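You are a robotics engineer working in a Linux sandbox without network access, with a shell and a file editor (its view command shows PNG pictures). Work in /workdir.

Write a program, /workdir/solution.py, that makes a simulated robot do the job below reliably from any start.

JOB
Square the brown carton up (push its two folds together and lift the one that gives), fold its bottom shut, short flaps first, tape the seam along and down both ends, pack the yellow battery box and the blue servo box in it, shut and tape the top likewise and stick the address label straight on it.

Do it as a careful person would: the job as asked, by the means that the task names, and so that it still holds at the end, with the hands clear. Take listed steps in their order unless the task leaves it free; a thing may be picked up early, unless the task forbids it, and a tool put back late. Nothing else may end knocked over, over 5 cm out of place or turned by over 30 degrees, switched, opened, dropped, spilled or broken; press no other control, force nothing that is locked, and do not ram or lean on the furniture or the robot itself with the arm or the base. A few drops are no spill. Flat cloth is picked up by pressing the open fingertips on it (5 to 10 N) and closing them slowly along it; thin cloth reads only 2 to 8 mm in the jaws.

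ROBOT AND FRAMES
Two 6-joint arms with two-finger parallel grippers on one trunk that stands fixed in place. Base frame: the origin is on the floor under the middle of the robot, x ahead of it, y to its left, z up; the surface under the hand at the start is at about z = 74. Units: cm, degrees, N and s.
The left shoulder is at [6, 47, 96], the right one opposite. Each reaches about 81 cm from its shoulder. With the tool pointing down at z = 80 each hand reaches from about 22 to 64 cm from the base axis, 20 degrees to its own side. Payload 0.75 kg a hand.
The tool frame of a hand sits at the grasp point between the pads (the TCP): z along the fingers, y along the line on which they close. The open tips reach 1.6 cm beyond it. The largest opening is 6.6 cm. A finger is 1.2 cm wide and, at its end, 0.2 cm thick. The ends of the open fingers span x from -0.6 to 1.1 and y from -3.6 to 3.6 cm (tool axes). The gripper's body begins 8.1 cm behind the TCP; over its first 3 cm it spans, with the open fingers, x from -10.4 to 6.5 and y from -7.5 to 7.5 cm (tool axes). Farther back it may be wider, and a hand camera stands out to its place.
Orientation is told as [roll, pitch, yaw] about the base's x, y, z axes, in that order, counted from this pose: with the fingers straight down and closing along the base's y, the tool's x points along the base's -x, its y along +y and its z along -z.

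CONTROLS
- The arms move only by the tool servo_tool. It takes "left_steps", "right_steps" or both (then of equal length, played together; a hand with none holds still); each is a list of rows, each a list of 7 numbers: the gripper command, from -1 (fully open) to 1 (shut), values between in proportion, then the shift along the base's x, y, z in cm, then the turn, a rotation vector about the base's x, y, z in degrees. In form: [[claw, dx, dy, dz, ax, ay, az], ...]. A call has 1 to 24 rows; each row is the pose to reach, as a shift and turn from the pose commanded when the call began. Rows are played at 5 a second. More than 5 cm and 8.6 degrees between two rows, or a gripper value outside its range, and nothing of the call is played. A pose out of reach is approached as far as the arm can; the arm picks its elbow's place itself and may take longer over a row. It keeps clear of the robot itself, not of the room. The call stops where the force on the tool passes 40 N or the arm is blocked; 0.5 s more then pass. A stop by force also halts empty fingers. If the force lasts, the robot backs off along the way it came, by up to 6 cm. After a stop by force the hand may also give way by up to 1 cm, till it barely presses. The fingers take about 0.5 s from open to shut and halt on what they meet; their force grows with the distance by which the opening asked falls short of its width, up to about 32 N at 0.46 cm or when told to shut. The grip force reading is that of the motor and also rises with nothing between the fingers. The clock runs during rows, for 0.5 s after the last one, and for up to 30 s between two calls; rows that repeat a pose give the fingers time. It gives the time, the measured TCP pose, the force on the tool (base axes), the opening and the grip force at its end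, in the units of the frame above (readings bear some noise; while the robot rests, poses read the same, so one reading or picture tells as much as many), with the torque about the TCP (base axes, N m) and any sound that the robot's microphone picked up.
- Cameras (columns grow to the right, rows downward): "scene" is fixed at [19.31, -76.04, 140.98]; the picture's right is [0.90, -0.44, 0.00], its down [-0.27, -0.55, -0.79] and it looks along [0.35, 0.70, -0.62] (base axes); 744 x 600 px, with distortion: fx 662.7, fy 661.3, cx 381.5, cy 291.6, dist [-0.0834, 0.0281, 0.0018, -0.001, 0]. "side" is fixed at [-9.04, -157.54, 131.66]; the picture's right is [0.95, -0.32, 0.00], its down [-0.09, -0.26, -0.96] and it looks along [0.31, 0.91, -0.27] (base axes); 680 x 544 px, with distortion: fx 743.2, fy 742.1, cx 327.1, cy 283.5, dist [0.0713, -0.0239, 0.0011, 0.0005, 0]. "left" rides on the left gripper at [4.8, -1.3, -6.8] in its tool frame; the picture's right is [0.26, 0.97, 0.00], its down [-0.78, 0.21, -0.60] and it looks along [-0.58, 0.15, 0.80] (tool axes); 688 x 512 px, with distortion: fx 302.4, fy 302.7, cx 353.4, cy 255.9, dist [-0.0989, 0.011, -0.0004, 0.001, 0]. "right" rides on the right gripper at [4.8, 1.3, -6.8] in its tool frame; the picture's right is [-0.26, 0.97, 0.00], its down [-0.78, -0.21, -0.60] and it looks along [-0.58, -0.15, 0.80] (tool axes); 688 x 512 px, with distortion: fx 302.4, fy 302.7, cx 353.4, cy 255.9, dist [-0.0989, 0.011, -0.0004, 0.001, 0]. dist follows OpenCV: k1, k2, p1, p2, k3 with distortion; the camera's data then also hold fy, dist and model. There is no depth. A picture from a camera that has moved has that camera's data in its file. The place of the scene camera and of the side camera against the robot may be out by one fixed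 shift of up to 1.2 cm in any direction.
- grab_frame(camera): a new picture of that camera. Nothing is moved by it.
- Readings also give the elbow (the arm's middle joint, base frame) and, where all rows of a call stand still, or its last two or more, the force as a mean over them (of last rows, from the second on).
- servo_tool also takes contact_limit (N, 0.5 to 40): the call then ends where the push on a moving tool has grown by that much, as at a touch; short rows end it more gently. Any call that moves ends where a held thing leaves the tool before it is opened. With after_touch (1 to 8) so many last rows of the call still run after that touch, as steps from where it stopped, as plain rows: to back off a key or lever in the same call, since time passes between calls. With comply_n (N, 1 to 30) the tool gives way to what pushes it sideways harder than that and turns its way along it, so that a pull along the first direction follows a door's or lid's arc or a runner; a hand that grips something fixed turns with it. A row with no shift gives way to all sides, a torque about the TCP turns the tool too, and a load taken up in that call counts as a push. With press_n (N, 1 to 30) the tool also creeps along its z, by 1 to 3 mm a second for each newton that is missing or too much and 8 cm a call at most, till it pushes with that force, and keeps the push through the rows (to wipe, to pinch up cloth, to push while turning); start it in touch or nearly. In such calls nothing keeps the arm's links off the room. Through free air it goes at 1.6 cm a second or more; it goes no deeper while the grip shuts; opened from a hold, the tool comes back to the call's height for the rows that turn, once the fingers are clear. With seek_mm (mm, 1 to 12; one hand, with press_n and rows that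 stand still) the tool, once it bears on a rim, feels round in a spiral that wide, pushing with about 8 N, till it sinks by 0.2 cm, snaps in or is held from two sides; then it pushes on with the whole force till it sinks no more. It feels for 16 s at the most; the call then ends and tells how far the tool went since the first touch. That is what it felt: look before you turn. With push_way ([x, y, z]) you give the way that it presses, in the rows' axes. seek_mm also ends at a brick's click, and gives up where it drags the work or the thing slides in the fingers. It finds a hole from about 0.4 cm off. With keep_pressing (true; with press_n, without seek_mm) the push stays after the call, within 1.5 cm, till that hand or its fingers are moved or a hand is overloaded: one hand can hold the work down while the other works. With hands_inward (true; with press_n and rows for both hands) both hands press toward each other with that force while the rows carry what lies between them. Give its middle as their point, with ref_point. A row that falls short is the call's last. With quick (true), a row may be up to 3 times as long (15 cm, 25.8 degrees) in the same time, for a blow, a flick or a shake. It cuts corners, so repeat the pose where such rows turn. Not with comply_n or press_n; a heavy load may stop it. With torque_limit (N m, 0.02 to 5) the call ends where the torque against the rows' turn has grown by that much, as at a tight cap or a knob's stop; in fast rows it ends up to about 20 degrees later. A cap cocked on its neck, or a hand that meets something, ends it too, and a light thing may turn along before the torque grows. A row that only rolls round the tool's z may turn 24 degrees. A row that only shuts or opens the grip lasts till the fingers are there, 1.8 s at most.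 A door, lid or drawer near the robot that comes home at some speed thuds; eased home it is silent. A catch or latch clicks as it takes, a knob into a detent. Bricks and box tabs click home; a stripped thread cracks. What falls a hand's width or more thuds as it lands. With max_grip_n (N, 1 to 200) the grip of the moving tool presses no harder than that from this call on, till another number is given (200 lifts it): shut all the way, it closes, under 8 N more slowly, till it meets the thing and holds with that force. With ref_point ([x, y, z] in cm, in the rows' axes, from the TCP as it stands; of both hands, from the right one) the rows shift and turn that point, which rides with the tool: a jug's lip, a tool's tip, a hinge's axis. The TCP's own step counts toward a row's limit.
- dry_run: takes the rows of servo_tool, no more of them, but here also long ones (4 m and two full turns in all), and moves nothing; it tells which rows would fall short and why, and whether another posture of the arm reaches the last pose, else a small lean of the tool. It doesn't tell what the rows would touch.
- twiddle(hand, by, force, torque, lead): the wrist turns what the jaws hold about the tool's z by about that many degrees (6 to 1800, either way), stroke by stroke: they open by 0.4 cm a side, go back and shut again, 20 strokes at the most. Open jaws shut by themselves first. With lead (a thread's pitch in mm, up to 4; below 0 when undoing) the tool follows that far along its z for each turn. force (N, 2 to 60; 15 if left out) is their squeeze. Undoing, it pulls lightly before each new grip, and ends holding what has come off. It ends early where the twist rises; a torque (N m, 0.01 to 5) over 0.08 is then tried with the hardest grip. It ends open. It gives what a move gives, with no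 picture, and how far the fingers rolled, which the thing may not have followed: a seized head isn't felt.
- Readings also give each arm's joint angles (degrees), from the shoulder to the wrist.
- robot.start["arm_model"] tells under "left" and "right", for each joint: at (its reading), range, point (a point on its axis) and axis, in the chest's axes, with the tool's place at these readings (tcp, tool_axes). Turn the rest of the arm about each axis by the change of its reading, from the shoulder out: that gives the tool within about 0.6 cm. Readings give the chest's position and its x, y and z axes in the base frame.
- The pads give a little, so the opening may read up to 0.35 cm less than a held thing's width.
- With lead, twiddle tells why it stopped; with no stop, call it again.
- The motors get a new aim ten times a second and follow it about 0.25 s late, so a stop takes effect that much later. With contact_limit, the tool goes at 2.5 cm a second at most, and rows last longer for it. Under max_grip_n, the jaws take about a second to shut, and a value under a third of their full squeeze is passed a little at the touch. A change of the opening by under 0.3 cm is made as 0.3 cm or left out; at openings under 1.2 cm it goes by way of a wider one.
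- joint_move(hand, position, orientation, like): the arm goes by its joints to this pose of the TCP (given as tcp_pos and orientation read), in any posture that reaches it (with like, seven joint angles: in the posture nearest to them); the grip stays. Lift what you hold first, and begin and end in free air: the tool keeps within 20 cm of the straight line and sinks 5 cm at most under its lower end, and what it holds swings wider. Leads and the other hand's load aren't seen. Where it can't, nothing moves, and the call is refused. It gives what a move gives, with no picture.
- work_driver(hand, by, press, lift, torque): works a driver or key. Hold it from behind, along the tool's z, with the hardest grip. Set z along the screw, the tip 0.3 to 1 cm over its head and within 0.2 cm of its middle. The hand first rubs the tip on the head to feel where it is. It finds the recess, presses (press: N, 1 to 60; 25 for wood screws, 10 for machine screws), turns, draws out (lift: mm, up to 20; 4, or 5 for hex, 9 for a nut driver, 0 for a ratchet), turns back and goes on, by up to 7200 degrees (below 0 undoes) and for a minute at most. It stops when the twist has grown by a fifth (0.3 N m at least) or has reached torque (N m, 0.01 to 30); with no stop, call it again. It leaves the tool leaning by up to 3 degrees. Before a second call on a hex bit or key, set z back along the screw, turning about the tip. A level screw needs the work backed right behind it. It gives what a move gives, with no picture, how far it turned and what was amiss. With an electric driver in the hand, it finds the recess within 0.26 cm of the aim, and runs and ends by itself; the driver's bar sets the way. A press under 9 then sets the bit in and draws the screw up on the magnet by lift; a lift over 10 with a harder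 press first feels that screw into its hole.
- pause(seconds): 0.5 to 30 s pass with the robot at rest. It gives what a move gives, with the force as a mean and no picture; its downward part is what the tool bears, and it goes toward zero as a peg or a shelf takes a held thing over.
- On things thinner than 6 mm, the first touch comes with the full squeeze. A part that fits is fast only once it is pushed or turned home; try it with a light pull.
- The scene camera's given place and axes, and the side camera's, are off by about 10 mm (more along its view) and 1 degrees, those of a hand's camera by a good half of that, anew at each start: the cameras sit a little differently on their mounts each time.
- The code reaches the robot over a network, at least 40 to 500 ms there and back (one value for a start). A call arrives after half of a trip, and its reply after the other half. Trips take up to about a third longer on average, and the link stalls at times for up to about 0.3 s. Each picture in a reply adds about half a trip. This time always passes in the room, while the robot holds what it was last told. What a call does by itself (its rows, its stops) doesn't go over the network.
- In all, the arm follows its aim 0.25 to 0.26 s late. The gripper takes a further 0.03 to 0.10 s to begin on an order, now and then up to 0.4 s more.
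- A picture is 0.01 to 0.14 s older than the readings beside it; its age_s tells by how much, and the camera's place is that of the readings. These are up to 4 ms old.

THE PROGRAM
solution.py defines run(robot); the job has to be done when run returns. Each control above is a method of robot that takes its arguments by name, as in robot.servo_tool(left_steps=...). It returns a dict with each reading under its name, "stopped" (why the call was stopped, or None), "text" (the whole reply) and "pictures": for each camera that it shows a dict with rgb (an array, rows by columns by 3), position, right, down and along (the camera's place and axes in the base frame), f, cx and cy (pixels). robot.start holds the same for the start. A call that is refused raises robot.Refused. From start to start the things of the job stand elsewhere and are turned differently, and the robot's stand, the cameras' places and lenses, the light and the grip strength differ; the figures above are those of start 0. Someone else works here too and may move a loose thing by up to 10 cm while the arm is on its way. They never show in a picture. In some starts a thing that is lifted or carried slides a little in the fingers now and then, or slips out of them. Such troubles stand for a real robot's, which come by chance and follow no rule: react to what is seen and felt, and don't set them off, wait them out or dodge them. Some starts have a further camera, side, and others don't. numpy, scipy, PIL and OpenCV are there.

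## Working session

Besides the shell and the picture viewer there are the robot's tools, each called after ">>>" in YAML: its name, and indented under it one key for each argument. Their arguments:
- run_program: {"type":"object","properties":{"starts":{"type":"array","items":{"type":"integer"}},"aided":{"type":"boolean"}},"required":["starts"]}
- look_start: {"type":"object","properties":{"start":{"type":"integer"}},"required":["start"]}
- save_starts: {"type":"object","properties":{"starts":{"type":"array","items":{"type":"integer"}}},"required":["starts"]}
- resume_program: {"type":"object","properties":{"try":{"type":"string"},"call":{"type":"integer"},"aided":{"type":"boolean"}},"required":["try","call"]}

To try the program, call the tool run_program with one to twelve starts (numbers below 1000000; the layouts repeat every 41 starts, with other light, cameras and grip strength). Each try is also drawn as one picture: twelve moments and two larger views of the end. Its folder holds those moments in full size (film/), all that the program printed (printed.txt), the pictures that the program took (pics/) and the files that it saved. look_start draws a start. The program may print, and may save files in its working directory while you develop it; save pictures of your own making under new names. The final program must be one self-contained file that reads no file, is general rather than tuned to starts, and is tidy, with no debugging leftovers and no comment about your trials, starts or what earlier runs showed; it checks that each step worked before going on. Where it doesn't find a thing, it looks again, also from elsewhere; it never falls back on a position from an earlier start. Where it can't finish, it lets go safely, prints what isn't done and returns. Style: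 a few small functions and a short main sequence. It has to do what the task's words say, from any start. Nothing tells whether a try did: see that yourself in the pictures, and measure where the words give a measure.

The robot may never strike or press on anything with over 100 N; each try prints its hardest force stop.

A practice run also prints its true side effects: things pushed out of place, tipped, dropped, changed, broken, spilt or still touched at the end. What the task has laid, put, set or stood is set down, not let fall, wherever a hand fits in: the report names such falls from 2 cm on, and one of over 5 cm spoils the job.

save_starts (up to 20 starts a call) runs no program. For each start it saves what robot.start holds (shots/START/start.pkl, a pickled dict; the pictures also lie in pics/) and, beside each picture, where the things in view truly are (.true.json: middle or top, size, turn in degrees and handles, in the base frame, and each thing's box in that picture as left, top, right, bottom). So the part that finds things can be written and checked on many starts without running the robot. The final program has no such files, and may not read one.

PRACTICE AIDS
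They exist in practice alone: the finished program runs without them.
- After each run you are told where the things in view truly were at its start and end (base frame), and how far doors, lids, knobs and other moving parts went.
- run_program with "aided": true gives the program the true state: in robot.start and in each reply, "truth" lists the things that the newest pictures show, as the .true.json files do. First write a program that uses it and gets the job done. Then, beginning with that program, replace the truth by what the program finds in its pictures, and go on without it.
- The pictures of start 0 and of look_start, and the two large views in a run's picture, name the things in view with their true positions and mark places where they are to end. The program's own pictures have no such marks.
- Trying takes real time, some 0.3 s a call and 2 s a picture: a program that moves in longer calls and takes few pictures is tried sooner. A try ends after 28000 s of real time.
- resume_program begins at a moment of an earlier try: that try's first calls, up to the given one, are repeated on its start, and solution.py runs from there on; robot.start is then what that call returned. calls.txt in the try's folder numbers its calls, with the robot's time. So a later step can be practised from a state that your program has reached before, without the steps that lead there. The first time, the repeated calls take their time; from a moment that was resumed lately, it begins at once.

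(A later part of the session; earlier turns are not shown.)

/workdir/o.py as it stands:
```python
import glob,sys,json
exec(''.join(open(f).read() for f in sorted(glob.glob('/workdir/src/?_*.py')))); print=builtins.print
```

```bash
cd /workdir; cat src/a_base.py
```

```text
"""Sets up a flat carton, tapes its bottom, packs two boxes, tapes its top and sticks the label on.

Lengths are in cm, angles in degrees. A hand's pose is the point between its fingertips and its tool axes.
"""
import contextlib
import functools
import itertools

import cv2
import numpy as np
from scipy import ndimage
from scipy.optimize import least_squares
from scipy.spatial.transform import Rotation

X, Y, UP = np.eye(3)
DOWN = np.diag([-1.0, 1.0, -1.0])       # tool axes with the fingers straight down
FLIP = np.diag([-1.0, -1.0, 1.0])       # half a roll of the hand
OPEN, SHUT = 6.6, 0.0                   # openings of the fingers
TABLE = 74.0
TIP = 1.6                               # from the TCP to the fingertips
FRICTION = np.array([0.17, 0.38, 0.45, 0.15, 0.3, 0.15])    # by how much each joint trails its command, unloaded
SAG = np.array([0, 1.6, -0.2, 0, 0, 0])                     # and by how much it hangs below it
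JOINT_MIN = np.array([-175, -104, 16, -175, -105, -175])
JOINT_MAX = np.array([175, 70, 178, 175, 126, 175])
FINGER = np.array([[-0.6, 0, 0], [1.1, 0, 0], [-0.6, 0.3, 0], [1.1, 0.3, 0],       # from its inner face
                   [3.2, 0, -7], [-3.2, 0, -7], [3.2, 1.9, -7], [-3.2, 1.9, -7]])
PALM = np.array([[x, y, z] for x, half, z in ((1.5, 7.5, -9.7), (-1.5, 7.5, -9.7), (6.5, 2.5, -8.2), (-10.4, 2.1, -11),
                                              (-7, 2.1, -9.7), (0, 3, -21)) for y in (-half, 0, half)])


class Trouble(Exception):
    """A step did not work."""


# ---------------------------------------------------------------- geometry

def unit(v):
    v = np.asarray(v, float)
    return v / np.linalg.norm(v)


def spin(vector):
    """The rotation matrix of a rotation vector."""
    return cv2.Rodrigues(np.radians(np.asarray(vector, float)))[0]


def turn(axis, angle):
    return spin(unit(axis) * angle)


def rotvec(R):
    return np.degrees(Rotation.from_matrix(R).as_rotvec())


def wrap(angle, period=360):
    return (angle + period / 2) % period - period / 2


def heading(angle):
    return turn(UP, angle) @ X


def bearing(v):
    return np.degrees(np.arctan2(v[1], v[0]))


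def point(xy, z):
    return np.array([xy[0], xy[1], z], float)


def tool(z, y):
    """Tool axes with the fingers along z, closing along y."""
    z = unit(z)
    y = unit(np.asarray(y, float) - z * np.dot(y, z))
    return np.column_stack([np.cross(y, z), y, z])


def slant(way, dip):
    """Tool axes with the fingers pointing that way and dipped below the level, the camera underneath."""
    return tool(cos(dip) * unit(way) - sin(dip) * UP, np.cross(UP, way))


def hand_points(p, R, opening=OPEN):
    """Points on the outside of a hand."""
    finger = np.concatenate([a + np.linspace(0, 1, 6)[:, None] * (b - a)
                             for a, b in zip(FINGER[[1, 0, 3, 2]], FINGER[4:])]) + opening / 2 * Y
    return p + np.concatenate([finger, finger * [1, -1, 1], PALM]) @ R.T


def extent(R, opening, way):
    """How far the fingertips stand out that way from the point between them."""
    tips = FINGER[:4] + opening / 2 * Y
    return (np.concatenate([tips, tips * [1, -1, 1]]) @ R.T @ way).max()


def cos(angle):
    return np.cos(np.radians(angle))


def sin(angle):
    return np.sin(np.radians(angle))


class Frame:
    """A place on the table, with the axes u (its heading) and v (to the left of that)."""

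    def __init__(self, pose):
        self.pose = np.array(pose, float)
        self.u, self.v = heading(pose[2]), heading(pose[2] + 90)

    def at(self, u, v, height):
        return point(self.pose, TABLE + height) + u * self.u + v * self.v

    def local(self, points):
        return (points - self.at(0, 0, 0)) @ np.column_stack([self.u, self.v, UP])


# ---------------------------------------------------------------- the arms

class Arm:
    """One arm: its kinematics, where it truly is (p, R), and where it was last sent (aim, aim_R)."""

    def __init__(self, side):
        self.side = side
        self.mirror = np.array([1, 1, 1, 1, 1, 1] if side == 'right' else [-1, 1, 1, -1, 1, -1])
        self.shoulder = np.array([6, -47 * self.mirror[0], 96.0])
        self.offset = np.zeros(6)       # true joint angles less the readings
        self.mount = np.zeros(6)        # shift and turn of the hand camera on its mount
        self.grip = OPEN
        self.busy = False               # holding the carton down

    def forward(self, q):
        a = q * self.mirror
        upper = spin(a[0] * UP) @ spin(a[1] * Y)
        fore = upper @ spin(a[2] * Y)
        R = fore @ spin(a[3] * UP) @ spin(a[4] * Y) @ spin(a[5] * UP)
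        return self.shoulder + upper @ [5.95, 0, 30] + 30 * fore[:, 2] + (20 + TIP) * R[:, 2], R

    def wrist(self, p, R):
        """Where the wrist is at a pose, from the shoulder."""
        return p - (20 + TIP) * R[:, 2] - self.shoulder

    def joints(self, p, R, near=None):
        """The joint angles for a pose, or None beyond reach."""
        w = self.wrist(p, R)
        waist, r, upper = bearing(w), np.hypot(w[0], w[1]), np.hypot(5.95, 30)
        c = (w @ w - upper ** 2 - 900) / (60 * upper)
        if abs(c) > 1:
            return None
        bend, crank = np.arccos(c), np.arctan2(5.95, 30)
        lift = np.degrees(np.arctan2(r, w[2]) - np.arctan2(30 * np.sin(bend), upper + 30 * np.cos(bend)) - crank)
        elbow = np.degrees(bend + crank)
        M = (spin(waist * UP) @ spin((lift + elbow) * Y)).T @ R
        pitch = np.degrees(np.arccos(np.clip(M[2, 2], -1, 1)))
        q = np.array([waist, lift, elbow, bearing(M[:, 2]), pitch, bearing(M[2] * [-1, 1, 1])])
        both = [wrap(q) * self.mirror, wrap(q + [0, 0, 0, 180, -2 * pitch, 180]) * self.mirror]
        return both[0] if near is None else near + min(wrap(np.array(both) - near), key=lambda d: np.abs(d).sum())

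    def slack(self, p, R):
        """How far the nearest joint is from its end at this pose; below 0 it is out of reach."""
        q = self.joints(p, R)
        return -99.0 if q is None else min(np.min(q - JOINT_MIN), np.min(JOINT_MAX - q))

    def ease(self, poses, q=None):
        """How far the joints keep from their ends, and the wrist from locking straight, on a way through the poses."""
        least = 99
        for p, R, *_ in poses:
            q = self.joints(p, R, q)
            if q is None:
                return -99
            least = min(least, *(q - JOINT_MIN), *(JOINT_MAX - q), abs(q[4]) - 8)
        return least

    def easier(self, p, R):
        """These tool axes or the same rolled half a turn, whichever twists the wrist less."""
        return min(R, R @ FLIP, key=lambda axes: 999 if self.slack(p, axes) < -90 else abs(self.joints(p, axes)[5]))

    def arc(self, end, n):
        """Joint angles that turn evenly to the end ones, with the arm raised where the hand would swing low."""
        t, start = np.linspace(0, 1, n + 1)[:, None], self.q + self.offset
        for rise in range(0, 25, 3):
            angles = start + t * (end - start) - rise * np.sin(np.pi * t) * np.eye(6)[1]
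            lowest = np.array([hand_points(*self.forward(q))[:, 2].min() for q in angles])
            if lowest.min() > min(lowest[0], lowest[-1], 100) - 0.7:
                break
        return angles[1:]

    def true_pose(self, q, p, R, offset):
        """Where a pose that is read at these joint angles truly is."""
        (p0, R0), (p1, R1) = self.forward(q), self.forward(q + offset)
        return p + p1 - p0, R1 @ R0.T @ R

    def read(self, reply):
        r = {k[len(self.side) + 1:]: v for k, v in reply.items() if k.startswith(self.side + '_')}
        R = Rotation.from_euler('xyz', r['orientation'], degrees=True).as_matrix() @ DOWN
        self.q = np.delete(np.array(r['joint angles'], float), 2)
        self.reading = (self.q, np.array(r['tcp_pos']) + TIP * R[:, 2], R)
        self.p, self.R = self.true_pose(*self.reading, self.offset)
        self.force = np.array(r.get('mean force', r['force']), float)
        self.width = r['width']

    def rest(self):
        """After a stop, aim and command are where the hand is."""
        self.aim, self.aim_R = self.p, self.R
        self.told, self.told_R = self.reading[1:]
        self.last, self.lead = self.q + self.offset, np.zeros(6)

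    def trim(self):
        """In free air, the next move makes up for what the hand misses its aim by."""
        self.told = self.told + self.p - self.aim
        self.told_R = self.R @ self.aim_R.T @ self.told_R
        self.last = self.q + self.offset

    def commands(self, path, lead):
        """What to tell the arm for a path: less the joints' offsets and sag, and ahead by what friction holds back."""
        out = []
        for p, R, grip in path:
            q = self.joints(p, R, self.last)
            if q is None:
                raise Trouble(f'the {self.side} hand cannot reach {np.round(p)}')
            if lead:
                band = FRICTION + 0.52 * (sin(q[1] + 11) + sin(q[1] + q[2])) * np.eye(6)[1]
                self.lead = np.clip(self.lead + 8 * band * (q - self.last), -band, band)
            out.append((*self.forward(q - self.offset - SAG + self.lead), grip))
            self.last = q
        return out

    def rows(self, commands):
        """Rows for servo_tool, counted from what the arm was last told."""
        tcp, R0 = self.told - TIP * self.told_R[:, 2], self.told_R
        self.told, self.told_R = commands[-1][:2]
        return [[float(v) for v in (1 - 2 * grip / OPEN, *(p - TIP * R[:, 2] - tcp), *rotvec(R @ R0.T))]
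                for p, R, grip in commands]


def interpolate(starts, goals, step, sweep):
    """For each arm, evenly spaced poses from its start through its goals; the arms pass their goals together."""
    paths, now = {arm: [] for arm in goals}, starts
    for k in range(max(map(len, goals.values()))):
        to = {}
        for arm, stops in goals.items():
            stop = tuple(stops[min(k, len(stops) - 1)]) + (None,) * 3
            to[arm] = [old if new is None else new for old, new in zip(now[arm], stop)]
        turns = {arm: rotvec(to[arm][1] @ now[arm][1].T) for arm in goals}
        need = max(max(np.linalg.norm(to[arm][0] - now[arm][0]) / step, np.linalg.norm(turns[arm]) / sweep)
                   for arm in goals)
        for t in np.linspace(0, 1, max(1, int(np.ceil(need - 1e-6))) + 1)[1:]:
            for arm in goals:
                (p, R, _), (p1, _, grip) = now[arm], to[arm]
                paths[arm].append((p + t * (p1 - p), spin(t * turns[arm]) @ R, grip))
        now = to
    return paths


class Bot:
    """Moves both arms, in true coordinates."""

    def __init__(self, robot):
        self.robot = robot
        self.places, self.parking = {}, {}      # where things were last seen, and where they are out of the way
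        self.corner, self.flaps = 2, np.zeros(4)    # the angles of the carton's corners and of its upper flaps
        self.rim = None                         # how high the carton's rim is, once it stands
        self.taped = False                      # whether tape holds its upper flaps
        self.heard = ''
        self.L, self.R = self.arms = Arm('left'), Arm('right')
        self.note(robot.start)
        for arm in self.arms:
            arm.rest()

    def note(self, reply):
        self.reply = reply
        self.heard += ''.join(line for line in reply['text'].splitlines() if line.startswith('heard'))
        for arm in self.arms:
            arm.read(reply)

    def pause(self, seconds=0.5):
        self.note(self.robot.pause(seconds=seconds))

    def play(self, paths, free=False, lead=True, **options):
        """Plays a path for each arm. Gives the reason of a stop, or None."""
        feels = 'press_n' in options
        commands = {arm: arm.commands(path, lead and not feels) for arm, path in paths.items()}
        commands = interpolate({arm: (arm.told, arm.told_R, arm.grip) for arm in paths}, commands, 4.5, 8)
        for arm, path in paths.items():
            arm.aim, arm.aim_R, arm.grip = path[-1]
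        for i in range(0, max(map(len, commands.values())), 24):
            rows = {arm.side + '_steps': arm.rows(c[i:i + 24]) for arm, c in commands.items()}
            self.note(self.robot.servo_tool(**rows, **options))
            why = self.reply['stopped'] or ('out of reach' if 'out of reach' in self.reply['text'] else None)
            if why or feels:
                for arm in paths:
                    arm.rest()
            if why:
                return why
        if free:
            for arm in paths:
                arm.trim()
        return None

    def go(self, goals, step=2.5, sweep=5.5, **options):
        """Straight moves through goals = {arm: [(p, R, grip), ...]}; what is None or left out stays."""
        starts = {arm: (arm.aim, arm.aim_R, arm.grip) for arm in goals}
        return self.play(interpolate(starts, goals, step, sweep), **options)

    def move(self, arm, p=None, R=None, grip=None, **options):
        return self.go({arm: [(p, R, grip)]}, **options)

    def check(self, why):
        if why:
            raise Trouble(f'a move was cut short ({why})')

    def travel(self, goals, like=None):
        """A move through free air to goals = {arm: (p, R, grip)}, in the usual posture or one like those angles."""
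        ends = {arm: arm.joints(p, R, like) for arm, (p, R, _) in goals.items()}
        if any(q is None for q in ends.values()):
            raise Trouble('a pose is out of reach')
        for arm, q in ends.items():
            if q[4] * (arm.q + arm.offset)[4] < 0:
                self.bend_wrist(arm, q)
        n = int(max(np.abs(q - arm.q) @ [1.5, 1.5, 1.2, 0.7, 0.7, 0.7] for arm, q in ends.items()) / 6) + 3
        self.check(self.play({arm: [(*arm.forward(q), goals[arm][2]) for q in arm.arc(ends[arm], n)] for arm in goals},
                             free=True))

    def bend_wrist(self, arm, end):
        """Goes toward these joint angles till the wrist is bent their way; the straight wrist is passed by joints."""
        angles = arm.arc(end, 30)
        bend = angles[:, 4] * np.sign(end[4])
        if bend[0] < -10:
            self.check(self.play({arm: [(*arm.forward(q), arm.grip) for q in angles[bend < -10]]}))
        q = angles[bend >= min(10, bend[-1])][0] - arm.offset
        p, R = arm.forward(q)
        self.note(self.robot.joint_move(hand=arm.side, position=(p - TIP * R[:, 2]).tolist(),
                                        orientation=Rotation.from_matrix(R @ DOWN).as_euler('xyz', degrees=True).tolist(),
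                                        like=np.insert(q, 2, 0).tolist()))
        print('   hop', q, arm.q, self.reply['text'][:80].replace('\n', ' '))  #DEV
        arm.rest()
        arm.told, arm.told_R = p, R

    def reach(self, goals, **options):
        """A straight move through free air that ends exactly at its goals."""
        self.check(self.go(goals, free=True, **options))
        for _ in range(2):
            off = [arm for arm in goals if np.linalg.norm(arm.aim - arm.p) > 0.2]
            if off:
                self.check(self.go({arm: [()] for arm in off}, free=True))

    def bear(self, arm, force):
        """The hand goes on down until it pushes with that force, or nearly so where the arm is soft."""
        gone = 0
        while gone == 0 or (gone < 3.5 and arm.force[2] < force - 0.5):
            step = np.clip((force - arm.force[2]) / 20, 0.25, 0.7)
            gone += step
            self.check(self.move(arm, arm.aim - step * UP, step=0.5))
        if arm.force[2] < force / 2:
            raise Trouble('the hand meets nothing to press on')

    def land(self, arm, p, most=1.3):
        """The hand comes down by small steps till it meets what is expected at p. Gives how much higher that was."""
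        self.reach({arm: [(p + 1.6 * UP,), (p + 0.9 * UP,)]}, step=1)
        free = arm.force[2]
        for height in np.arange(0.5, -most, -0.22):
            if self.move(arm, p + height * UP) or arm.p[2] - arm.aim[2] > 0.5 or arm.force[2] > max(free, 0) + 12:
                break
        print('   landed', arm.side, (arm.p - p)[2].round(2), 'aim', round(height, 2), 'F', free, arm.force[2])  #DEV
        return (arm.p - p) * UP

    def feel(self, arm, p):
        """The hand lands at p and lifts off again. Gives how much higher than p it has landed."""
        higher = self.land(arm, p)
        self.reach({arm: [(p + higher + 0.9 * UP,)]}, step=0.7)
        return higher

    def grip(self, arm, opening, force=200):
        """Moves only the fingers; what slides between them on the way does not end that. Gives their opening."""
        for _ in range(10):
            why = self.play({arm: [(arm.aim, arm.aim_R, opening)] * 6}, max_grip_n=force)
            if 'held thing' not in (why or ''):
                break
        self.check(why)
        return arm.width
```

```bash
cd /workdir; cat src/g_flaps.py src/k_main.py
```

```text
# ---------------------------------------------------------------- the standing carton and its flaps

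ON_FLAPS, UPRIGHT = HEIGHT + FLAP, HEIGHT + CARD        # how high its rim stands
RIGHT, FAR, LEFT, NEAR = range(4)                       # its flaps
SHORT_WAY, LONG_WAY = -56, -20      # headings at which the hands reach the short flaps well, and the long ones
HOLD, HOLD_DEPTH = (-4.5, -1.3), 4.0                    # where the left hand holds both long flaps down


def standing_carton(x, rim, taped=False):
    """x: the carton's middle, its heading, the corner angle and the angles of the four upper flaps."""
    faces = tube(x[:, 3], x[:, 4:], np.zeros(4) if rim == ON_FLAPS else None) + (rim - HEIGHT / 2) * UP
    strip = block((LENGTH + 2 * CARD, 4.8, rim + CARD + 0.1))[:int(taped)]
    return np.concatenate([placed(faces, x), placed(strip, x)], 1)


class Carton(Frame):
    """The standing carton as it was seen."""

    def __init__(self, x, rim):
        super().__init__(x[:3])
        self.corner, self.flaps, self.rim = x[3], x[4:], rim

    def outward(self, flap):
        return heading(self.pose[2] - 90 + 180 * (flap // 2) + self.corner * (flap % 2))

    def on_flap(self, flap, angle, radius, along=0.0, gap=0.0):
        """A point on a flap's outer face, or off it by a gap, when the flap is folded in by that angle."""
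        out, (size, height) = self.outward(flap), ((WIDTH, self.rim), (LENGTH, self.rim - CARD))[flap % 2]
        hinge = self.at(0, 0, height) + size / 2 * np.cross(self.outward((flap + 1) % 4), UP)
        return (hinge + along * np.cross(UP, out) + radius * (cos(angle) * UP - sin(angle) * out)
                + (CARD + gap) * (cos(angle) * out + sin(angle) * UP))

    def touching(self, flap, angle, radius, R, opening, along=0.0, gap=0.0):
        """The pose in which a hand's fingertips are at that point."""
        inward = -cos(angle) * self.outward(flap) - sin(angle) * UP
        return self.on_flap(flap, angle, radius, along, gap + extent(R, opening, inward)), R, opening


def read_flaps(views, shape, x, flaps):
    """Tries each of these flaps at all angles, and keeps the one that the pictures bear out best."""
    def merit(x):
        score, count = agreement(views, shape, x, 1)
        return (score(x[None], 2)[0] - 0.45) * count

    for flap in flaps:
        angles = range(-12, 116, 3) if flap in (NEAR, FAR) else range(-21 if flap == LEFT else -12, 92, 3)
        x = max([x] + [np.where(np.arange(8) == 4 + flap, angle, x) for angle in angles], key=merit)
    return x


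def see_standing(bot):
    """Looks at the standing carton, and at those of its upper flaps that show."""
    def shape(x):
        return standing_carton(x, bot.rim, bot.taped)

    folded = min(bot.flaps[[RIGHT, LEFT]])
    shown = [] if bot.taped else [LEFT, RIGHT] if folded > 30 else [LEFT, RIGHT, FAR, NEAR]
    views, frame, doubt = [], Frame(bot.places['carton']), 6.0 * np.isin(range(4), shown)
    make_way(bot, bot.R)
    for reach, sights in ((1.5, [(-0.5, 0.5), (0.5, 0.6)]), (5, [(0, 1)])):
        views += look(bot, bot.R, frame.at(0, 0, bot.rim), 29, *[a * frame.u + b * frame.v - UP for a, b in sights])
        x = fit(views, shape, np.r_[frame.pose, 90, bot.flaps], (reach, reach, 3 * reach, 3, *doubt), int(2000 * reach))[0]
        x, score = fit(views, shape, read_flaps(views, shape, x, shown if folded < 80 else []),
                       (0.3, 0.3, 1, 1, *doubt / 2), 500)
        print('   standing', x, round(score, 2))  #DEV
        tr(bot, 'seen')  #DEV
        if score > 0.68 - reach / 60:
            bot.places['carton'], bot.flaps = x[:3], x[4:].copy()
            return Carton(x, bot.rim)
    raise Trouble('the carton is not to be seen')


def work_place(bot, way):
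    """Where both hands work well on the standing carton, clear of the feeder."""
    place = Frame((36.7, -11.7, way))
    gap = (feeder_corners(bot, place.pose) - (LENGTH / 2, WIDTH / 2)).max(1).min()
    return np.r_[place.at(0, min(0, gap - (5.5 if way == LONG_WAY else 3.5)), 0)[:2], way]


def swing_up(bot, lying, flap):
    """Takes the lying carton by its upper bottom flap and swings it onto its top flaps."""
    def swung(tilt, skew):
        t, ahead = min(tilt / 67, 1), -21.6 * cos(max(tilt, 67) + 42) - WIDTH / 2
        frame = Frame(lying.pose + t * (goal - lying.pose))
        R = turn(frame.u, -np.interp(tilt, (0, 45, 65, 90), (32, 92, 105, 90))) @ tool(frame.v, -UP)
        hinge = frame.at((1 - t) * middle, t * ahead - (1 - t) * HEIGHT / 2,
                         21.6 * sin(tilt + 42) + np.interp(tilt, (0, 15, 50, 67), (0, 1.2, 1.2, 0.4)))
        return hinge - 3 * R[:, 2], R @ turn(Y, skew)

    arm, goal, middle = bot.R, work_place(bot, SHORT_WAY), WIDTH * cos(bot.corner)
    skew = max(range(-25, 26, 5), key=lambda a: min(arm.ease([swung(tilt, a) for tilt in range(0, 91, 3)]), 9) - abs(a) / 9)
    print('   skew', skew)  #DEV
    p, R = swung(0, skew)
    edge = lying.at(middle, -HEIGHT / 2 - 5 * cos(flap), 14.4 - 5 * sin(flap))
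    bot.travel({arm: (edge - 6 * R[:, 2] + 3 * UP, R, OPEN)})
    bot.reach({arm: [(edge - 4 * R[:, 2],)]})
    bot.check(bot.move(arm, p, step=1))
    pinch(bot, arm)
    peek(bot, f'pinched {arm.width} {arm.q}')  #DEV
    for tilts in ((5, 10, 15), (22, 30), (40, 50), (58, 67), (73, 79), (85, 90)):  #DEV
        bot.check(bot.go({arm: [swung(a, skew) for a in tilts]}, step=1.2, sweep=4))
        peek(bot, f'tilt {tilts[-1]} {arm.q}')  #DEV
    bot.places['carton'], bot.rim, bot.flaps = goal, ON_FLAPS, np.array([0, 0, -15.0, 0])
    let_go(bot, arm, 4, height=101)


def stand_up(bot):
    if bot.rim is None:
        swing_up(bot, *see_lying(bot))


def astride(carton, flap, lean, tip=0.0):
    """Tool axes for fingers on both sides of a short flap, leaning outward, and by tip toward the camera."""
    out = carton.outward(flap)
    R = tool(-cos(lean) * UP - sin(lean) * out, out if flap == NEAR else -out)
    return turn(R[:, 1], -tip) @ R


def come_down(bot, goals, height=5):
    bot.travel({arm: (p + height * UP, R, grip) for arm, (p, R, grip) in goals.items()})
    bot.reach({arm: [goal] for arm, goal in goals.items()})


def pinch(bot, arm):
    if not 0.1 < bot.grip(arm, SHUT) < 0.6:
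        raise Trouble('the flap is not in the fingers')


def pushing(carton, flap, angle, gap=0.0):
    """The pose in which the outer finger's pad is on a short flap at that angle."""
    R = astride(carton, flap, 22)
    return carton.on_flap(flap, angle, 4.2 - angle / 140, gap=gap) + (2.3 if flap == FAR else -2.3) * R[:, 1], R, 4.6


def crease(bot, arm, carton, flap):
    """Squeezes a folded short flap to its wall, so that it will stay down. The fingers stay astride the wall."""
    def over(inward, depth, opening, lean=6):
        R = astride(carton, flap, lean, 8)
        return carton.on_flap(flap, 0, -depth, gap=-CARD / 2 - inward) - 1.5 * R[:, 0], R, opening

    bot.check(bot.go({arm: [pushing(carton, flap, a) for a in (90, 60, 40)] + [(arm.aim + 6.5 * UP,)]}, step=1))
    bot.reach({arm: [over(0.5, -6.5, OPEN, 16)]})
    peek(bot, 'over')  #DEV
    bot.check(bot.go({arm: [over(0.3, -1, OPEN, 8), over(0.2, 3.2, OPEN)]}, step=0.6))
    peek(bot, 'down')  #DEV
    bot.grip(arm, 0.8, 18)
    peek(bot, f'closed {arm.width}')  #DEV
    bot.check(bot.go({arm: [over(0.2, 3.2, 2.5), over(1.9, 2.4, 4.6)]}, step=0.6))
    bot.flaps[flap] = 100


def leave_short_flaps(bot, carton, flaps):
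    bot.check(bot.go({arm: [(arm.aim + 0.8 * carton.outward(flap) + UP,), (arm.aim + carton.outward(flap) + 5 * UP,)]
                      for arm, flap in flaps.items()}, step=0.7))
    rise(bot, *flaps, height=TABLE + carton.rim + FLAP + 2)
    peek(bot, 'off')  #DEV


def fold_short_flaps(bot, carton):
    """The right hand holds one short flap and the walls square while the left folds the other; then they swap."""
    def shape(angle):
        return Carton(np.r_[carton.pose, np.interp(angle, (15, 40), (carton.corner, 90)), carton.flaps], carton.rim)

    def holding(angle, opening=SHUT):
        return shape(angle).on_flap(FAR, 0, 3.5, gap=-CARD / 2), astride(shape(angle), FAR, 0), opening

    (L, R), angles, square = bot.arms, range(0, 131, 10), shape(90)
    come_down(bot, {L: pushing(carton, NEAR, min(carton.flaps[NEAR], 0), 1.5), R: holding(0, OPEN)}, 6)
    pinch(bot, R)
    bot.check(bot.go({L: [pushing(shape(a), NEAR, a) for a in angles], R: [holding(a) for a in angles]}, step=0.5))
    peek(bot, 'near')  #DEV
    crease(bot, L, square, NEAR)
    bot.check(bot.go({R: [holding(90, 4.6), pushing(square, FAR, 0, 1)]}, step=0.7))
    bot.check(bot.go({R: [pushing(square, FAR, a) for a in angles]}, step=0.5))
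    peek(bot, 'far')  #DEV
    crease(bot, R, square, FAR)
    leave_short_flaps(bot, square, {L: NEAR, R: FAR})


def refold_short_flap(bot, carton, flap):
    """Folds a short flap again that has come up too far."""
    arm, start = bot.L if flap == NEAR else bot.R, min(carton.flaps[flap], 60)
    make_way(bot, arm)
    come_down(bot, {arm: pushing(carton, flap, start, 1.5)}, 6)
    bot.check(bot.go({arm: [pushing(carton, flap, a) for a in np.linspace(start, 130, 10)]}, step=0.5))
    crease(bot, arm, carton, flap)
    leave_short_flaps(bot, carton, {arm: flap})


def shut_short_flaps(bot):
    for _ in range(4):
        carton = see_standing(bot)
        if min(carton.flaps[[NEAR, FAR]]) > 85:
            return
        carton = place_carton(bot, carton, SHORT_WAY)
        if carton.flaps[FAR] < 20:
            fold_short_flaps(bot, carton)
        else:
            refold_short_flap(bot, carton, min(NEAR, FAR, key=lambda flap: carton.flaps[flap]))
        ck(bot, 'mid')  #DEV
    raise Trouble('the short flaps do not stay down')


def on_long_flap(carton, angle, opening=SHUT):
    """The pose in which the right hand has the right flap between its fingers, at that angle."""
    R = tool(-cos(angle) * UP - sin(angle) * carton.v, carton.v)
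    return carton.on_flap(RIGHT, angle, 3.9, gap=-CARD / 2), R, opening


def take_long_flap(bot, carton):
    come_down(bot, {bot.R: on_long_flap(carton, carton.flaps[RIGHT], OPEN)}, 6)
    pinch(bot, bot.R)


def place_carton(bot, carton, way):
    """Moves the standing carton by its right flap till it is at the work place, turned that way."""
    goal = work_place(bot, way)
    for _ in range(4):
        if np.linalg.norm((carton.pose - goal)[:2]) < 1.3 and abs(carton.pose[2] - way) < 5:
            return carton
        take_long_flap(bot, carton)
        stops = [on_long_flap(Carton(np.r_[pose, carton.corner, carton.flaps], carton.rim), carton.flaps[RIGHT] - 3)
                 for pose in np.linspace(carton.pose, goal, 5)]
        bot.check(bot.go({bot.R: [(p + 0.3 * UP, R) for p, R, _ in stops] + stops[-1:]}, step=1, sweep=3))
        peek(bot, 'turned')  #DEV
        let_go(bot, bot.R, 4, height=TABLE + carton.rim + FLAP + 3)
        bot.places['carton'] = goal
        carton = see_standing(bot)
    raise Trouble('the carton does not follow')


def holding_down(carton, u, v, gap=0.0):
    """The pose in which the left fingertips are on the shut carton at this place."""
    R = slant(heading(carton.pose[2] - 80), 28) @ FLIP
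    return carton.at(u, v, carton.rim + CARD + gap + extent(R, SHUT, -UP)), R, SHUT


def folding(carton, flap, start, R, opening, press):
    """A hand's path that folds a long flap from that angle on, and ends pressing on it."""
    def at(angle, gap):
        return carton.touching(flap, angle, np.interp(angle, (20, 80), (5.3, 4.2)), R, opening,
                               4.5 if flap == LEFT else -4.5, gap)

    return [at(start, 2.5)] + [at(a, np.interp(a, (70, 90), (-0.5, -press))) for a in np.linspace(start, 90, 11)]


def hold_flaps(bot, carton, start):
    """The left hand folds the left flap down from that angle, and goes on across the seam to hold both flaps."""
    path = folding(carton, LEFT, start, holding_down(carton, 0, 0)[1], SHUT, 0)[:-1]
    come_down(bot, {bot.L: path[0]}, 3)
    bot.check(bot.go({bot.L: path + [holding_down(carton, *HOLD, gap) for gap in (0.5, -HOLD_DEPTH)]}, step=0.7))
    bot.L.busy = True
    peek(bot, 'L across')  #DEV


def fold_long_flaps(bot, carton):
    """Each hand folds a long flap while the other steadies the carton. The left one stays, and holds both down."""
    (L, R), astride_edge = bot.arms, blade(-carton.v, 45)
    left = [(p + OPEN / 2 * astride_edge[:, 1], astride_edge, OPEN)
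            for p, _, _ in folding(carton, LEFT, min(carton.flaps[LEFT], 0), astride_edge, SHUT, 2)]
    right = folding(carton, RIGHT, min(carton.flaps[RIGHT], 0), slant(carton.v, 50), OPEN, 1.4)
    if carton.flaps[RIGHT] < 20:
        take_long_flap(bot, carton)
    come_down(bot, {L: left[0]}, 3)
    bot.check(bot.go({L: left}, step=0.7))
    peek(bot, 'L folded')  #DEV
    if carton.flaps[RIGHT] < 20:
        let_go(bot, R, 4)
        bot.check(bot.move(R, R.aim - 6 * carton.v + 2 * UP, free=True))
    come_down(bot, {R: right[0]}, 3)
    bot.check(bot.go({R: right}, step=0.7))
    peek(bot, 'R folds')  #DEV
    bot.flaps[[RIGHT, LEFT]] = 50
    bot.check(bot.go({L: left[-2:3:-1] + [(left[0][0] + 5 * UP,)]}, step=1.5, free=True))
    hold_flaps(bot, carton, 35)
    bot.check(bot.go({R: [(R.aim + 4 * UP - 2 * carton.v,), (R.aim + 12 * UP - 10 * carton.v,)]}, free=True))


def shut_long_flaps(bot):
    """Gives the shut carton, which the left hand holds."""
    carton = see_standing(bot)
    if bot.L.busy: return carton  #DEV
    if bot.taped:
        hold_flaps(bot, carton, 70)
    else:
        fold_long_flaps(bot, place_carton(bot, carton, LONG_WAY) if carton.flaps[RIGHT] < 20 else carton)
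        bot.flaps[[RIGHT, LEFT]] = 89
    carton = see_standing(bot)
    if min(carton.flaps[[RIGHT, LEFT]]) < 75:
        raise Trouble('the long flaps are not shut')
    return carton


# ---------------------------------------------------------------- the job

def return_gun(bot):
    """Slides the gun back to where it lay, or as little to the right of that as the carton leaves room."""
    for shift in np.arange(0, 3.1, 0.5):
        goal = bot.places['home'] - shift * Y
        if clearance(bot, placed(ROLL, goal[None])[0, :, 0] * [1, 1, 0] + (TABLE + 3) * UP, 'gun') > 2.5:
            break
    slide_gun(bot, goal)


def clear_hands(bot):
    stand_aside(bot, *bot.arms)


STEPS = [('finding the things', take_stock), ('moving the tape gun aside', park_gun),
         ('moving the boxes aside', park_boxes), ('squaring the carton up', square_up),
         ('standing it up', stand_up), ('folding the short bottom flaps', shut_short_flaps),
         ('shutting and taping the bottom', shut_and_tape), ('turning the carton over', turn_over),
         ('packing the yellow box', pack_yellow), ('packing the blue box', pack_blue),
         ('folding the short top flaps', shut_short_flaps), ('shutting and taping the top', shut_and_tape),
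         ('sticking the label on', stick_label), ('putting the tape gun back', return_gun),
         ('taking the hands away', clear_hands)]


def attempt(bot, step, tries=3):
    """Does a step, and does it again where it has not worked. Tells whether it has worked."""
    for _ in range(tries):
        try:
            step(bot)
            return True
        except (Trouble, bot.robot.Refused) as trouble:
            print(trouble)
            failed(bot)  #DEV
            for arm in bot.arms:
                with contextlib.suppress(Trouble, bot.robot.Refused):
                    withdraw(bot, arm)
    return False


def run(robot):
    bot = Bot(robot)
    for k, (_, step) in enumerate(STEPS):
        if not attempt(bot, step):
            print('Not done:', ', '.join(name for name, _ in STEPS[k:]))
            return
```

```bash
cd /workdir; cat mock.py; cat src/z_dev.py | head -150; cat s.py
```

```text
"""kinematic mock: perfect tracking; records joint slack, wrist pitch and joint speed per source line"""
exec(open('/workdir/o.py').read())
import inspect
def _no(*a, **k): pass
peek = tr = gt = ct = bt = lt = shot = keep = ck = versus = _no
_print = print
print = _no
class FakeRobot:
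    calls = 0
    class Refused(Exception): pass
class Mock(Bot):
    def __init__(s, label=(60, 15, -90)):
        s.robot = FakeRobot(); s.places = dict(label=np.array(label, float), gun=np.array([45, -58, 0.]), yellow=np.array([48, -43, 20.]), blue=np.array([35, -43, 85.]), home=np.array([45, -40, 0.]))
        s.parking = {k: tuple(s.places[k]) for k in ('gun', 'yellow', 'blue')}
        s.corner, s.flaps, s.rim, s.taped, s.heard, s.rec = 2, np.zeros(4), None, False, '', []
        s.L, s.R = s.arms = Arm('left'), Arm('right')
        for a in s.arms: s.put(a, np.array(ASIDE[a.side], float), DOWN)
    def put(s, a, p, R):
        a.p = a.aim = p; a.R = a.aim_R = R; a.q = a.last = a.joints(p, R); a.force = np.zeros(3); a.width = OPEN; a.reading = (a.q, p, R)
    def pause(s, *a): pass
    def bend_wrist(s, arm, end):
        A = arm.arc(end, 30); b = A[:, 4] * np.sign(end[4]); q = A[b >= min(10, b[-1])][0]; s.put(arm, *arm.forward(q)); arm.q = q; s.hops = getattr(s, 'hops', 0) + 1
    def play(s, paths, **o):
        where = [f'{f.function}:{f.lineno}' for f in inspect.stack(0)[1:6] if f.function not in ('go', 'move', 'reach', 'travel', 'land', 'feel', 'bear', 'grip', 'come_down', 'let_go', 'rise', 'pinch')][0]
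        free = any(f.function == 'travel' for f in inspect.stack(0)[1:3])
        for a, path in paths.items():
            for p, R, g in interpolate({a: (a.aim, a.aim_R, a.grip)}, {a: path}, 0.5, 1.5)[a] if not free else path:
                q = a.joints(p, R, a.q)
                if q is None: s.rec.append((where, a.side[0], -99, 99, 0, a.q, 0)); raise Trouble('beyond reach ' + where)
                sl = np.minimum(q - JOINT_MIN, JOINT_MAX - q); w = np.linalg.norm(p - 21.6 * R[:, 2] - a.shoulder)
                H = hand_points(p, R); guard = np.maximum(H[:, 0] - 17, H[:, 2] - 83).min()
                s.rec.append((where, a.side[0], sl.min(), 99 if free else abs(q[4]), 0 if free else np.abs(q - a.q).max(), q, guard)); a.q = q
            a.p = a.aim = p; a.R = a.aim_R = R; a.grip = g
        s.heard = 'rip'
    def bear(s, arm, force): s.move(arm, arm.aim - UP); arm.p = arm.p + UP
    def land(s, arm, p, most=1): s.reach({arm: [(p + 1.6 * UP,), (p - 0.5 * UP,)]}); return np.zeros(3)
    def grip(s, arm, opening, force=200): arm.grip = opening; return 0.3
def confirm(bot, arm, shape, frame): return frame
def see_seat(bot): return SEAT
def report(name, cases, limit=(7, 14, 8)):
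    """cases: (tag, function of a fresh mock)"""
    worst = {}
    for tag, f in cases:
        b = Mock()
        try: f(b)
        except Trouble as t: worst.setdefault(('TROUBLE ' + str(t), ''), [(-99, tag, 0), (99, tag, 0), (0, tag, 0), (99, tag, 0), 0])[4] += 1
        for where, side, sl, q5, step, q, guard in b.rec:
            w = worst.setdefault((where, side), [(99,), (99,), (0,), (99,), 0])
            if sl < w[0][0]: w[0] = (sl, tag, q)
            if q5 < w[1][0]: w[1] = (q5, tag, q)
            if step > w[2][0]: w[2] = (step, tag, q)
            if guard < w[3][0]: w[3] = (guard, tag, q)
    _print('##', name)
    for (where, side), w in worst.items():
        if where.startswith('TROUBLE'): _print('  ', where, w[4], w[0][1]); continue
        out = [f'{n} {x[0]:.0f} @{x[1]} q{fm(x[2], 0)}' for n, x, bad in zip(('slack', 'q5', 'step', 'guard'), w, (w[0][0] < limit[0], w[1][0] < limit[1], w[2][0] > limit[2], w[3][0] < 2.5)) if bad]
        if out: _print('  ', where, side, ' | '.join(out[:2]))
def corners(mid, tol):
    return [np.array(mid, float) + np.array(k) * tol for k in itertools.product((-1, 1), repeat=3)]

def ring_(mid, r, yaw):
    return [np.array(mid, float) + point(r * heading(a), s * yaw) for a in range(0, 360, 60) for s in (-1, 1)]
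LABELS = [(60, 15, -90), (55.55, -1.22, -88.7), (48.69, 2.13, -96.98), (50.68, 6.75, -81.06)]


# ---------------------------------------------------------------- development helpers
import pickle, os, builtins, time, traceback, io
np.set_printoptions(precision=2, suppress=True, linewidth=200)
def print(*a, **k):
    with open('log.txt', 'a') as f: builtins.print(*a, file=f, **k)
TRUTH = {}
class Spy:
    def __init__(s, robot, calls=0):
        s.r, s.calls, s.start, s.Refused = robot, calls, robot.start, robot.Refused; s.see(robot.start); s.time = 0
    def see(s, r):
        for t in r.get('truth') or []: TRUTH[t['name'].replace('brown carton ', '')] = dict(t, call=s.calls)
    def __getattr__(s, name):
        def f(**kw):
            s.calls += 1; r = getattr(s.r, name)(**kw); s.see(r); s.time = r.get('time_s', s.time)
            more = [l[:160] for l in r['text'].split('\n') if 'heard' in l or 'reach' in l or 'left the' in l or 'slid' in l]
            if r.get('stopped') or more: print(f'    ![{s.calls}]', (r.get('stopped') or '')[:90], *more)
            return r
        return f
def _plain(o, memo):
    """program objects as plain data"""
    if isinstance(o, Spy): return None
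    if type(o).__name__ in ('Arm', 'Bot', 'View', 'Job', 'Carton', 'Thing', 'Frame'):
        if id(o) not in memo:
            memo[id(o)] = d = {'__c': type(o).__name__}
            d.update({k: _plain(v, memo) for k, v in o.__dict__.items() if k not in ('cache', 'reply')})
        return memo[id(o)]
    if isinstance(o, dict): return {k: _plain(v, memo) for k, v in o.items()}
    if isinstance(o, (list, tuple)): return type(o)(_plain(v, memo) for v in o)
    return o
def _alive(o, memo):
    if isinstance(o, dict) and '__c' in o:
        if id(o) not in memo:
            memo[id(o)] = x = object.__new__(globals()[o['__c']])
            x.__dict__.update({k: _alive(v, memo) for k, v in o.items() if k != '__c'}); x.cache = {}
        return memo[id(o)]
    if isinstance(o, dict): return {k: _alive(v, memo) for k, v in o.items()}
    if isinstance(o, (list, tuple)): return type(o)(_alive(v, memo) for v in o)
    return o
def keep(tag, what):
    k = len([f for f in os.listdir('.') if f.endswith('.pk')])
    pickle.dump((_plain(what, {}), TRUTH), open(f'{k:02}_{tag}.pk', 'wb'))
def fetch(path):
    what, truth = pickle.load(open(path, 'rb')); return _alive(what, {}), truth
def shot(bot, tag, cams=('scene', 'side')):
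    for c in cams:
        try: cv2.imwrite(f'{bot.robot.calls:03}_{tag}_{c}.png', bot.robot.grab_frame(camera=c)['pictures'][c]['rgb'][..., ::-1])
        except bot.robot.Refused: bot.robot.calls -= 0
def draw(v, faces, im=None):
    im = v.rgb[..., ::-1].copy() if im is None else im
    for f in faces:
        for a, b in zip(f, np.roll(f, -1, 0)):
            P = a + np.linspace(0, 1, max(2, int(np.linalg.norm(b - a) * 2)))[:, None] * (b - a)
            for u in v.project(P)[~hidden(v.p, P, faces)]: cv2.circle(im, tuple(np.round(u * 8).astype(int)), 6, (0, 160, 0), -1, cv2.LINE_AA, 3)
    return im
def tpose(name, T=None):
    t = (T or TRUTH).get(name); return None if t is None else np.array([*t['centre'][:2], t['yaw']])
NAMES = {'carton': 'brown carton', 'gun': 'red tape gun', 'label': 'address label', 'yellow': 'yellow battery box', 'blue': 'blue servo box'}
GAUGE = [np.zeros(3)]
def mapped(p):
    g = GAUGE[0]; p = np.array(p, float); return point((turn(UP, g[2]) @ point(p, 0))[:2] + g[:2], p[2])
def gauge(bot):
    for t in [t for t in bot.robot.start.get('truth') or [] if t['name'] in NAMES.values()]:
        d = np.subtract(TRUTH[t['name'].replace('brown carton ', '')]['centre'], t['centre'])
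        if np.linalg.norm(d) > 0.5: print('MOVED early', t['name'], d)
    ns = [n for n in NAMES if bot.places[n] is not None and NAMES[n] in TRUTH]
    def res(g):
        GAUGE[0] = g; return np.concatenate([(mapped(TRUTH[NAMES[n]]['centre']) - bot.places[n])[:2] for n in ns])
    if ns:
        r = least_squares(res, np.zeros(3), loss='soft_l1', f_scale=0.3); GAUGE[0] = bot.gauge = r.x; print('gauge', r.x, ns, r.fun)
def versus(name, pose, was):
    t = TRUTH.get(NAMES[name])
    if was is not None and np.linalg.norm((pose - was)[:2]) > 2: print('MOVED?', name, was, pose)
    if t: print('   seen', name, pose, 'err', (pose - mapped(t['centre']))[:2], round(wrap(pose[2] - t['yaw'] - GAUGE[0][2], 180), 1), 'z', t['centre'][2])
def fm(v, n=1): return '(' + ' '.join(f'{x:.{n}f}' for x in v) + ')'
def tr(bot, tag=''):
    s = f'[{bot.robot.calls}] {tag}'; F = Frame(bot.places.get('carton', (0, 0, 0)))
    for a in bot.arms:
        if a.p[2] < 99 and abs(a.p[1]) < 40: s += f' {a.side[0].upper()}{fm(F.local(a.p))} lag{fm(F.local(a.aim) - F.local(a.p))} F{fm(F.local(a.force) - F.local(0 * UP), 0)}'
    for n, t in sorted(TRUTH.items()):
        if 'now' in t and abs(t['now']) > 0.9 and n not in ('back wall', 'right wall') and not (getattr(bot, 'rim', 0) == UPRIGHT and 'top' not in n): s += f' {"".join(w[0] for w in n.split())}={t["now"]:.0f}'
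    t = TRUTH.get('brown carton')
    if t: s += f' C{fm(mapped(t["centre"]))} {t["yaw"] + GAUGE[0][2]:.0f} t{t.get("tilt")}'
    print(s)
def glob_(p):
    import glob; return sorted(glob.glob(p))[-1]
STEP = [0]
def ck(bot, tag):
    if tag == 'mid': tag = f's{STEP[0] - 1}'
    bot.pause(); bot.calls = bot.robot.calls; keep(f'ck_{tag}_T{bot.robot.time:.1f}', bot); print('CKPT', tag, 'call', bot.calls, 'time', bot.robot.time)
def failed(bot):
    print('FAILED at', [l.split('line ')[-1].replace(', in', '') for l in traceback.format_exc().split('\n') if 'line ' in l][1:]); tr(bot); shot(bot, 'fail', ('scene', 'side', 'left', 'right'))
OLD = dict(take_stock=0, park_gun=1, park_boxes=2, squeeze2=3, standup=4, shorts2=5, gun_down=6, over=6, placed_up=7, blue=9, top_shorts=10, top_turned=10)
def restore(robot):
    if robot.start['time_s'] < 1: return Bot(Spy(robot)), 0
    import glob
    c = [(abs(float(f.split('_T')[-1][:-3]) - robot.start['time_s']), f) for f in glob.glob('/workdir/runs/*/*_ck_*_T*.pk')]
    def miss(f): return sum(np.abs(a.q - np.delete(robot.start[a.side + '_joint angles'], 2)).sum() for a in fetch(f)[0].arms)
    path = min([f for d, f in sorted(c)[:6]], key=miss); print('from', path, robot.start['time_s'], miss(path))
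    bot, T = fetch(path); TRUTH.update(T); bot.robot = Spy(robot, bot.calls); GAUGE[0] = getattr(bot, 'gauge', np.zeros(3)); bot.reply = robot.start
    for k, v in dict(heard='', taped=False, corner=2, flaps=np.zeros(4), rim=None).items():
        if not hasattr(bot, k): setattr(bot, k, v)
    if miss(path) > 1:
        bot.note(robot.start)
        for a in bot.arms: a.rest(); a.busy = False; a.grip = OPEN if a.width > 3 else SHUT
    tag = path.split('_ck_')[1].split('_T')[0]
    return bot, (OLD[tag] if tag in OLD else int(tag[1:])) + 1
def main(robot, last=14, tries=1, first=None, before=None, extra=None):
    bot, k0 = restore(robot)
    if before: before(bot)
    for k in range(k0 if first is None else first, last + 1):
        STEP[0] = k; print('==', k, STEPS[k][0], f'(t={bot.robot.time:.0f})')
        try:
            if not attempt(bot, STEPS[k][1], tries): print('GAVE UP'); return
        except Exception: print('BUG', traceback.format_exc()); shot(bot, 'bug'); return
        ck(bot, f's{k}')
    if extra:
        try: extra(bot)
        except Exception: print('BUG', traceback.format_exc()); tr(bot); shot(bot, 'bug', ('scene', 'side', 'left', 'right'))
    print('END')
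def peek(bot, tag=''):
    """fresh truth"""
    bot.robot.grab_frame(camera='scene'); tr(bot, tag)
def gt(bot, tag=''):
    """the gun's roller: aimed, by the hand's pose and by the truth"""
    bot.robot.grab_frame(camera='scene'); c, R = bot.carton, bot.R
    t = TRUTH['red tape gun']; A, r = in_hand(getattr(bot, 'seat', SEAT), ROLLER); top = np.array([0, 0, c.rim + CARD]); G0 = R.R @ A
    def res(x):
        G = spin(x) @ G0; return np.r_[(G @ [-9.33, -1.66, 0] - mapped(t['handles'][0]) + mapped(t['centre'])) / 0.07, (np.degrees(np.arccos(G[2, 2])) - t['tilt']) / 0.4, wrap(bearing(G[:, 0]) - t['yaw'] - GAUGE[0][2]) * np.hypot(*G[:2, 0]) / 0.4, x / 5]
    x = least_squares(res, np.zeros(3)).x; true = mapped(t['centre']) + spin(x) @ G0 @ (ROLLER * [1, 1, 0])
    walls = [TRUTH[n] for n in ('left wall', 'right wall')]
    print(f'[{bot.robot.calls}] {tag} aim{fm(c.local(R.aim + R.aim_R @ r) - top)} hand{fm(c.local(R.p + R.R @ r) - top)} true{fm(c.local(true) - top)} rot{fm(G0.T @ x, 0)} F{fm(c.local(R.force) - c.local(0 * UP), 0)} w {R.width} q{fm(R.q[3:], 0)} C{fm(c.local(mapped(np.mean([w["centre"] for w in walls], 0)))[:2])} {wrap(TRUTH["brown carton"]["yaw"] + GAUGE[0][2] - c.pose[2], 180):.0f}',
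          *[f'{TRUTH[n]["now"]:.0f}' for n in sorted(TRUTH) if n.startswith(('front', 'back')) and 'flap' in n])
def ct(bot, stop):
    bot.robot.grab_frame(camera='scene'); F = stop[0]; w = [mapped(TRUTH[n]['centre']) for n in ('brown carton', 'back wall', 'left wall', 'right wall')]
    print(f'[{bot.robot.calls}]', fm(stop[1:]), *[f'{a.side[0]} lag{fm(F.local(a.aim) - F.local(a.p))} rot{fm(rotvec(a.aim_R @ a.R.T), 0)} F{a.force @ F.v:.0f} q{fm(a.q[3:], 0)}' for a in bot.arms], 'C', fm(F.local(np.mean(w, 0))), 'ends', fm(F.local(w[3]) - F.local(w[2])), 'sides', fm(F.local(w[1]) - F.local(w[0])))
def bt(bot, colour, tag):
    peek(bot, tag); t = TRUTH[NAMES[colour]]; print('      box', fm(bot.carton.local(mapped(t['centre']))), round(wrap(t['yaw'] + GAUGE[0][2] - bot.carton.pose[2] - 90, 180)), t.get('tilt'), 'age', bot.robot.calls - t['call'])
def lt(bot, tag, cams=('scene',)):
    shot(bot, tag, cams); t = TRUTH['address label']; L = bot.L
    print(f'[{bot.robot.calls}] {tag} L{fm(L.p)} lag{fm(L.aim - L.p)} F{fm(L.force, 0)} w {L.width} q{fm(L.q, 0)} label{fm(mapped(t["centre"]))} {t["yaw"] + GAUGE[0][2]:.1f} t{t.get("tilt")} age {bot.robot.calls - t["call"]}', {k: v for k, v in t.items() if k not in ('centre', 'yaw', 'tilt', 'call', 'name', 'box')})
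"""summary of a run's logs: s.py [run]"""
import sys, glob, re
n = sys.argv[1] if len(sys.argv) > 1 else max(int(d.split('/')[-1].split('_')[0]) for d in glob.glob('/workdir/runs/*'))
for d in sorted(glob.glob(f'/workdir/runs/{int(n):03}_*')):
    try: L = open(d + '/log.txt').read().split('\n')
    except OSError: continue
    print('###', d.split('/')[-1], L[-2][:40]); step = 0; extra = []
    for i, l in enumerate(L):
        if l.startswith('=='): step = int(l.split()[1])
        if l.startswith('FAILED'): print(f'  s{step} {L[i-1][:110]} <- {" ".join(re.findall(r"[a-z_]+", l[10:])[-3:])} {L[i+1].split("]")[0]}]')
        elif l.startswith('MOVED'): print(f'  s{step}', l[:110])
        elif l.startswith('   slip') and (max(map(abs, map(float, re.findall(r'-?\d+\.\d*', l)[:3]))) > 0.6): print(f'  s{step}', l[:110])
        elif l.startswith('BUG'): print('  BUG', *[x for x in L[i:] if x.strip()][-4:], sep='\n    ')
        elif '![' in l and 'stopped' in l and not ('held thing' in l and step in (5, 10)) and not (i + 2 < len(L) and L[i + 2].startswith('FAILED')): print(f'  s{step}', l.strip()[:110])
        elif '![' in l and 'heard' in l and re.sub(r'rip|heard|[^a-z]', '', l) not in ('', 'snap'): print(f'  s{step}', l.strip()[:110])
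        elif l.startswith('   tape'):
            extra.append('/'.join(re.findall(r'-?\d+\.\d', l.split('] [')[1].replace('float64', ''))))
        elif l.startswith('   stuck') and float(l.split()[-1]) > 0.9: extra.append(l.strip())
    def low(tag): 
        v = [float(l.split()[-1]) for l in L if l.startswith('   ' + tag)]; return f'{tag} {min(v):.2f}' if v else ''
    print('  ', 'drags', sum(' dragged' in l for l in L), 'prises', sum(' pinned' in l for l in L), 'pushes', sum('closed in' in l for l in L), 'creases', sum('] closed 0' in l or '] closed 1' in l for l in L), 'snaps', sum(l.count('snap') for l in L), *[low(t) for t in ('standing', 'seat', 'confirm', 'hang')], 'tape', *extra)
```

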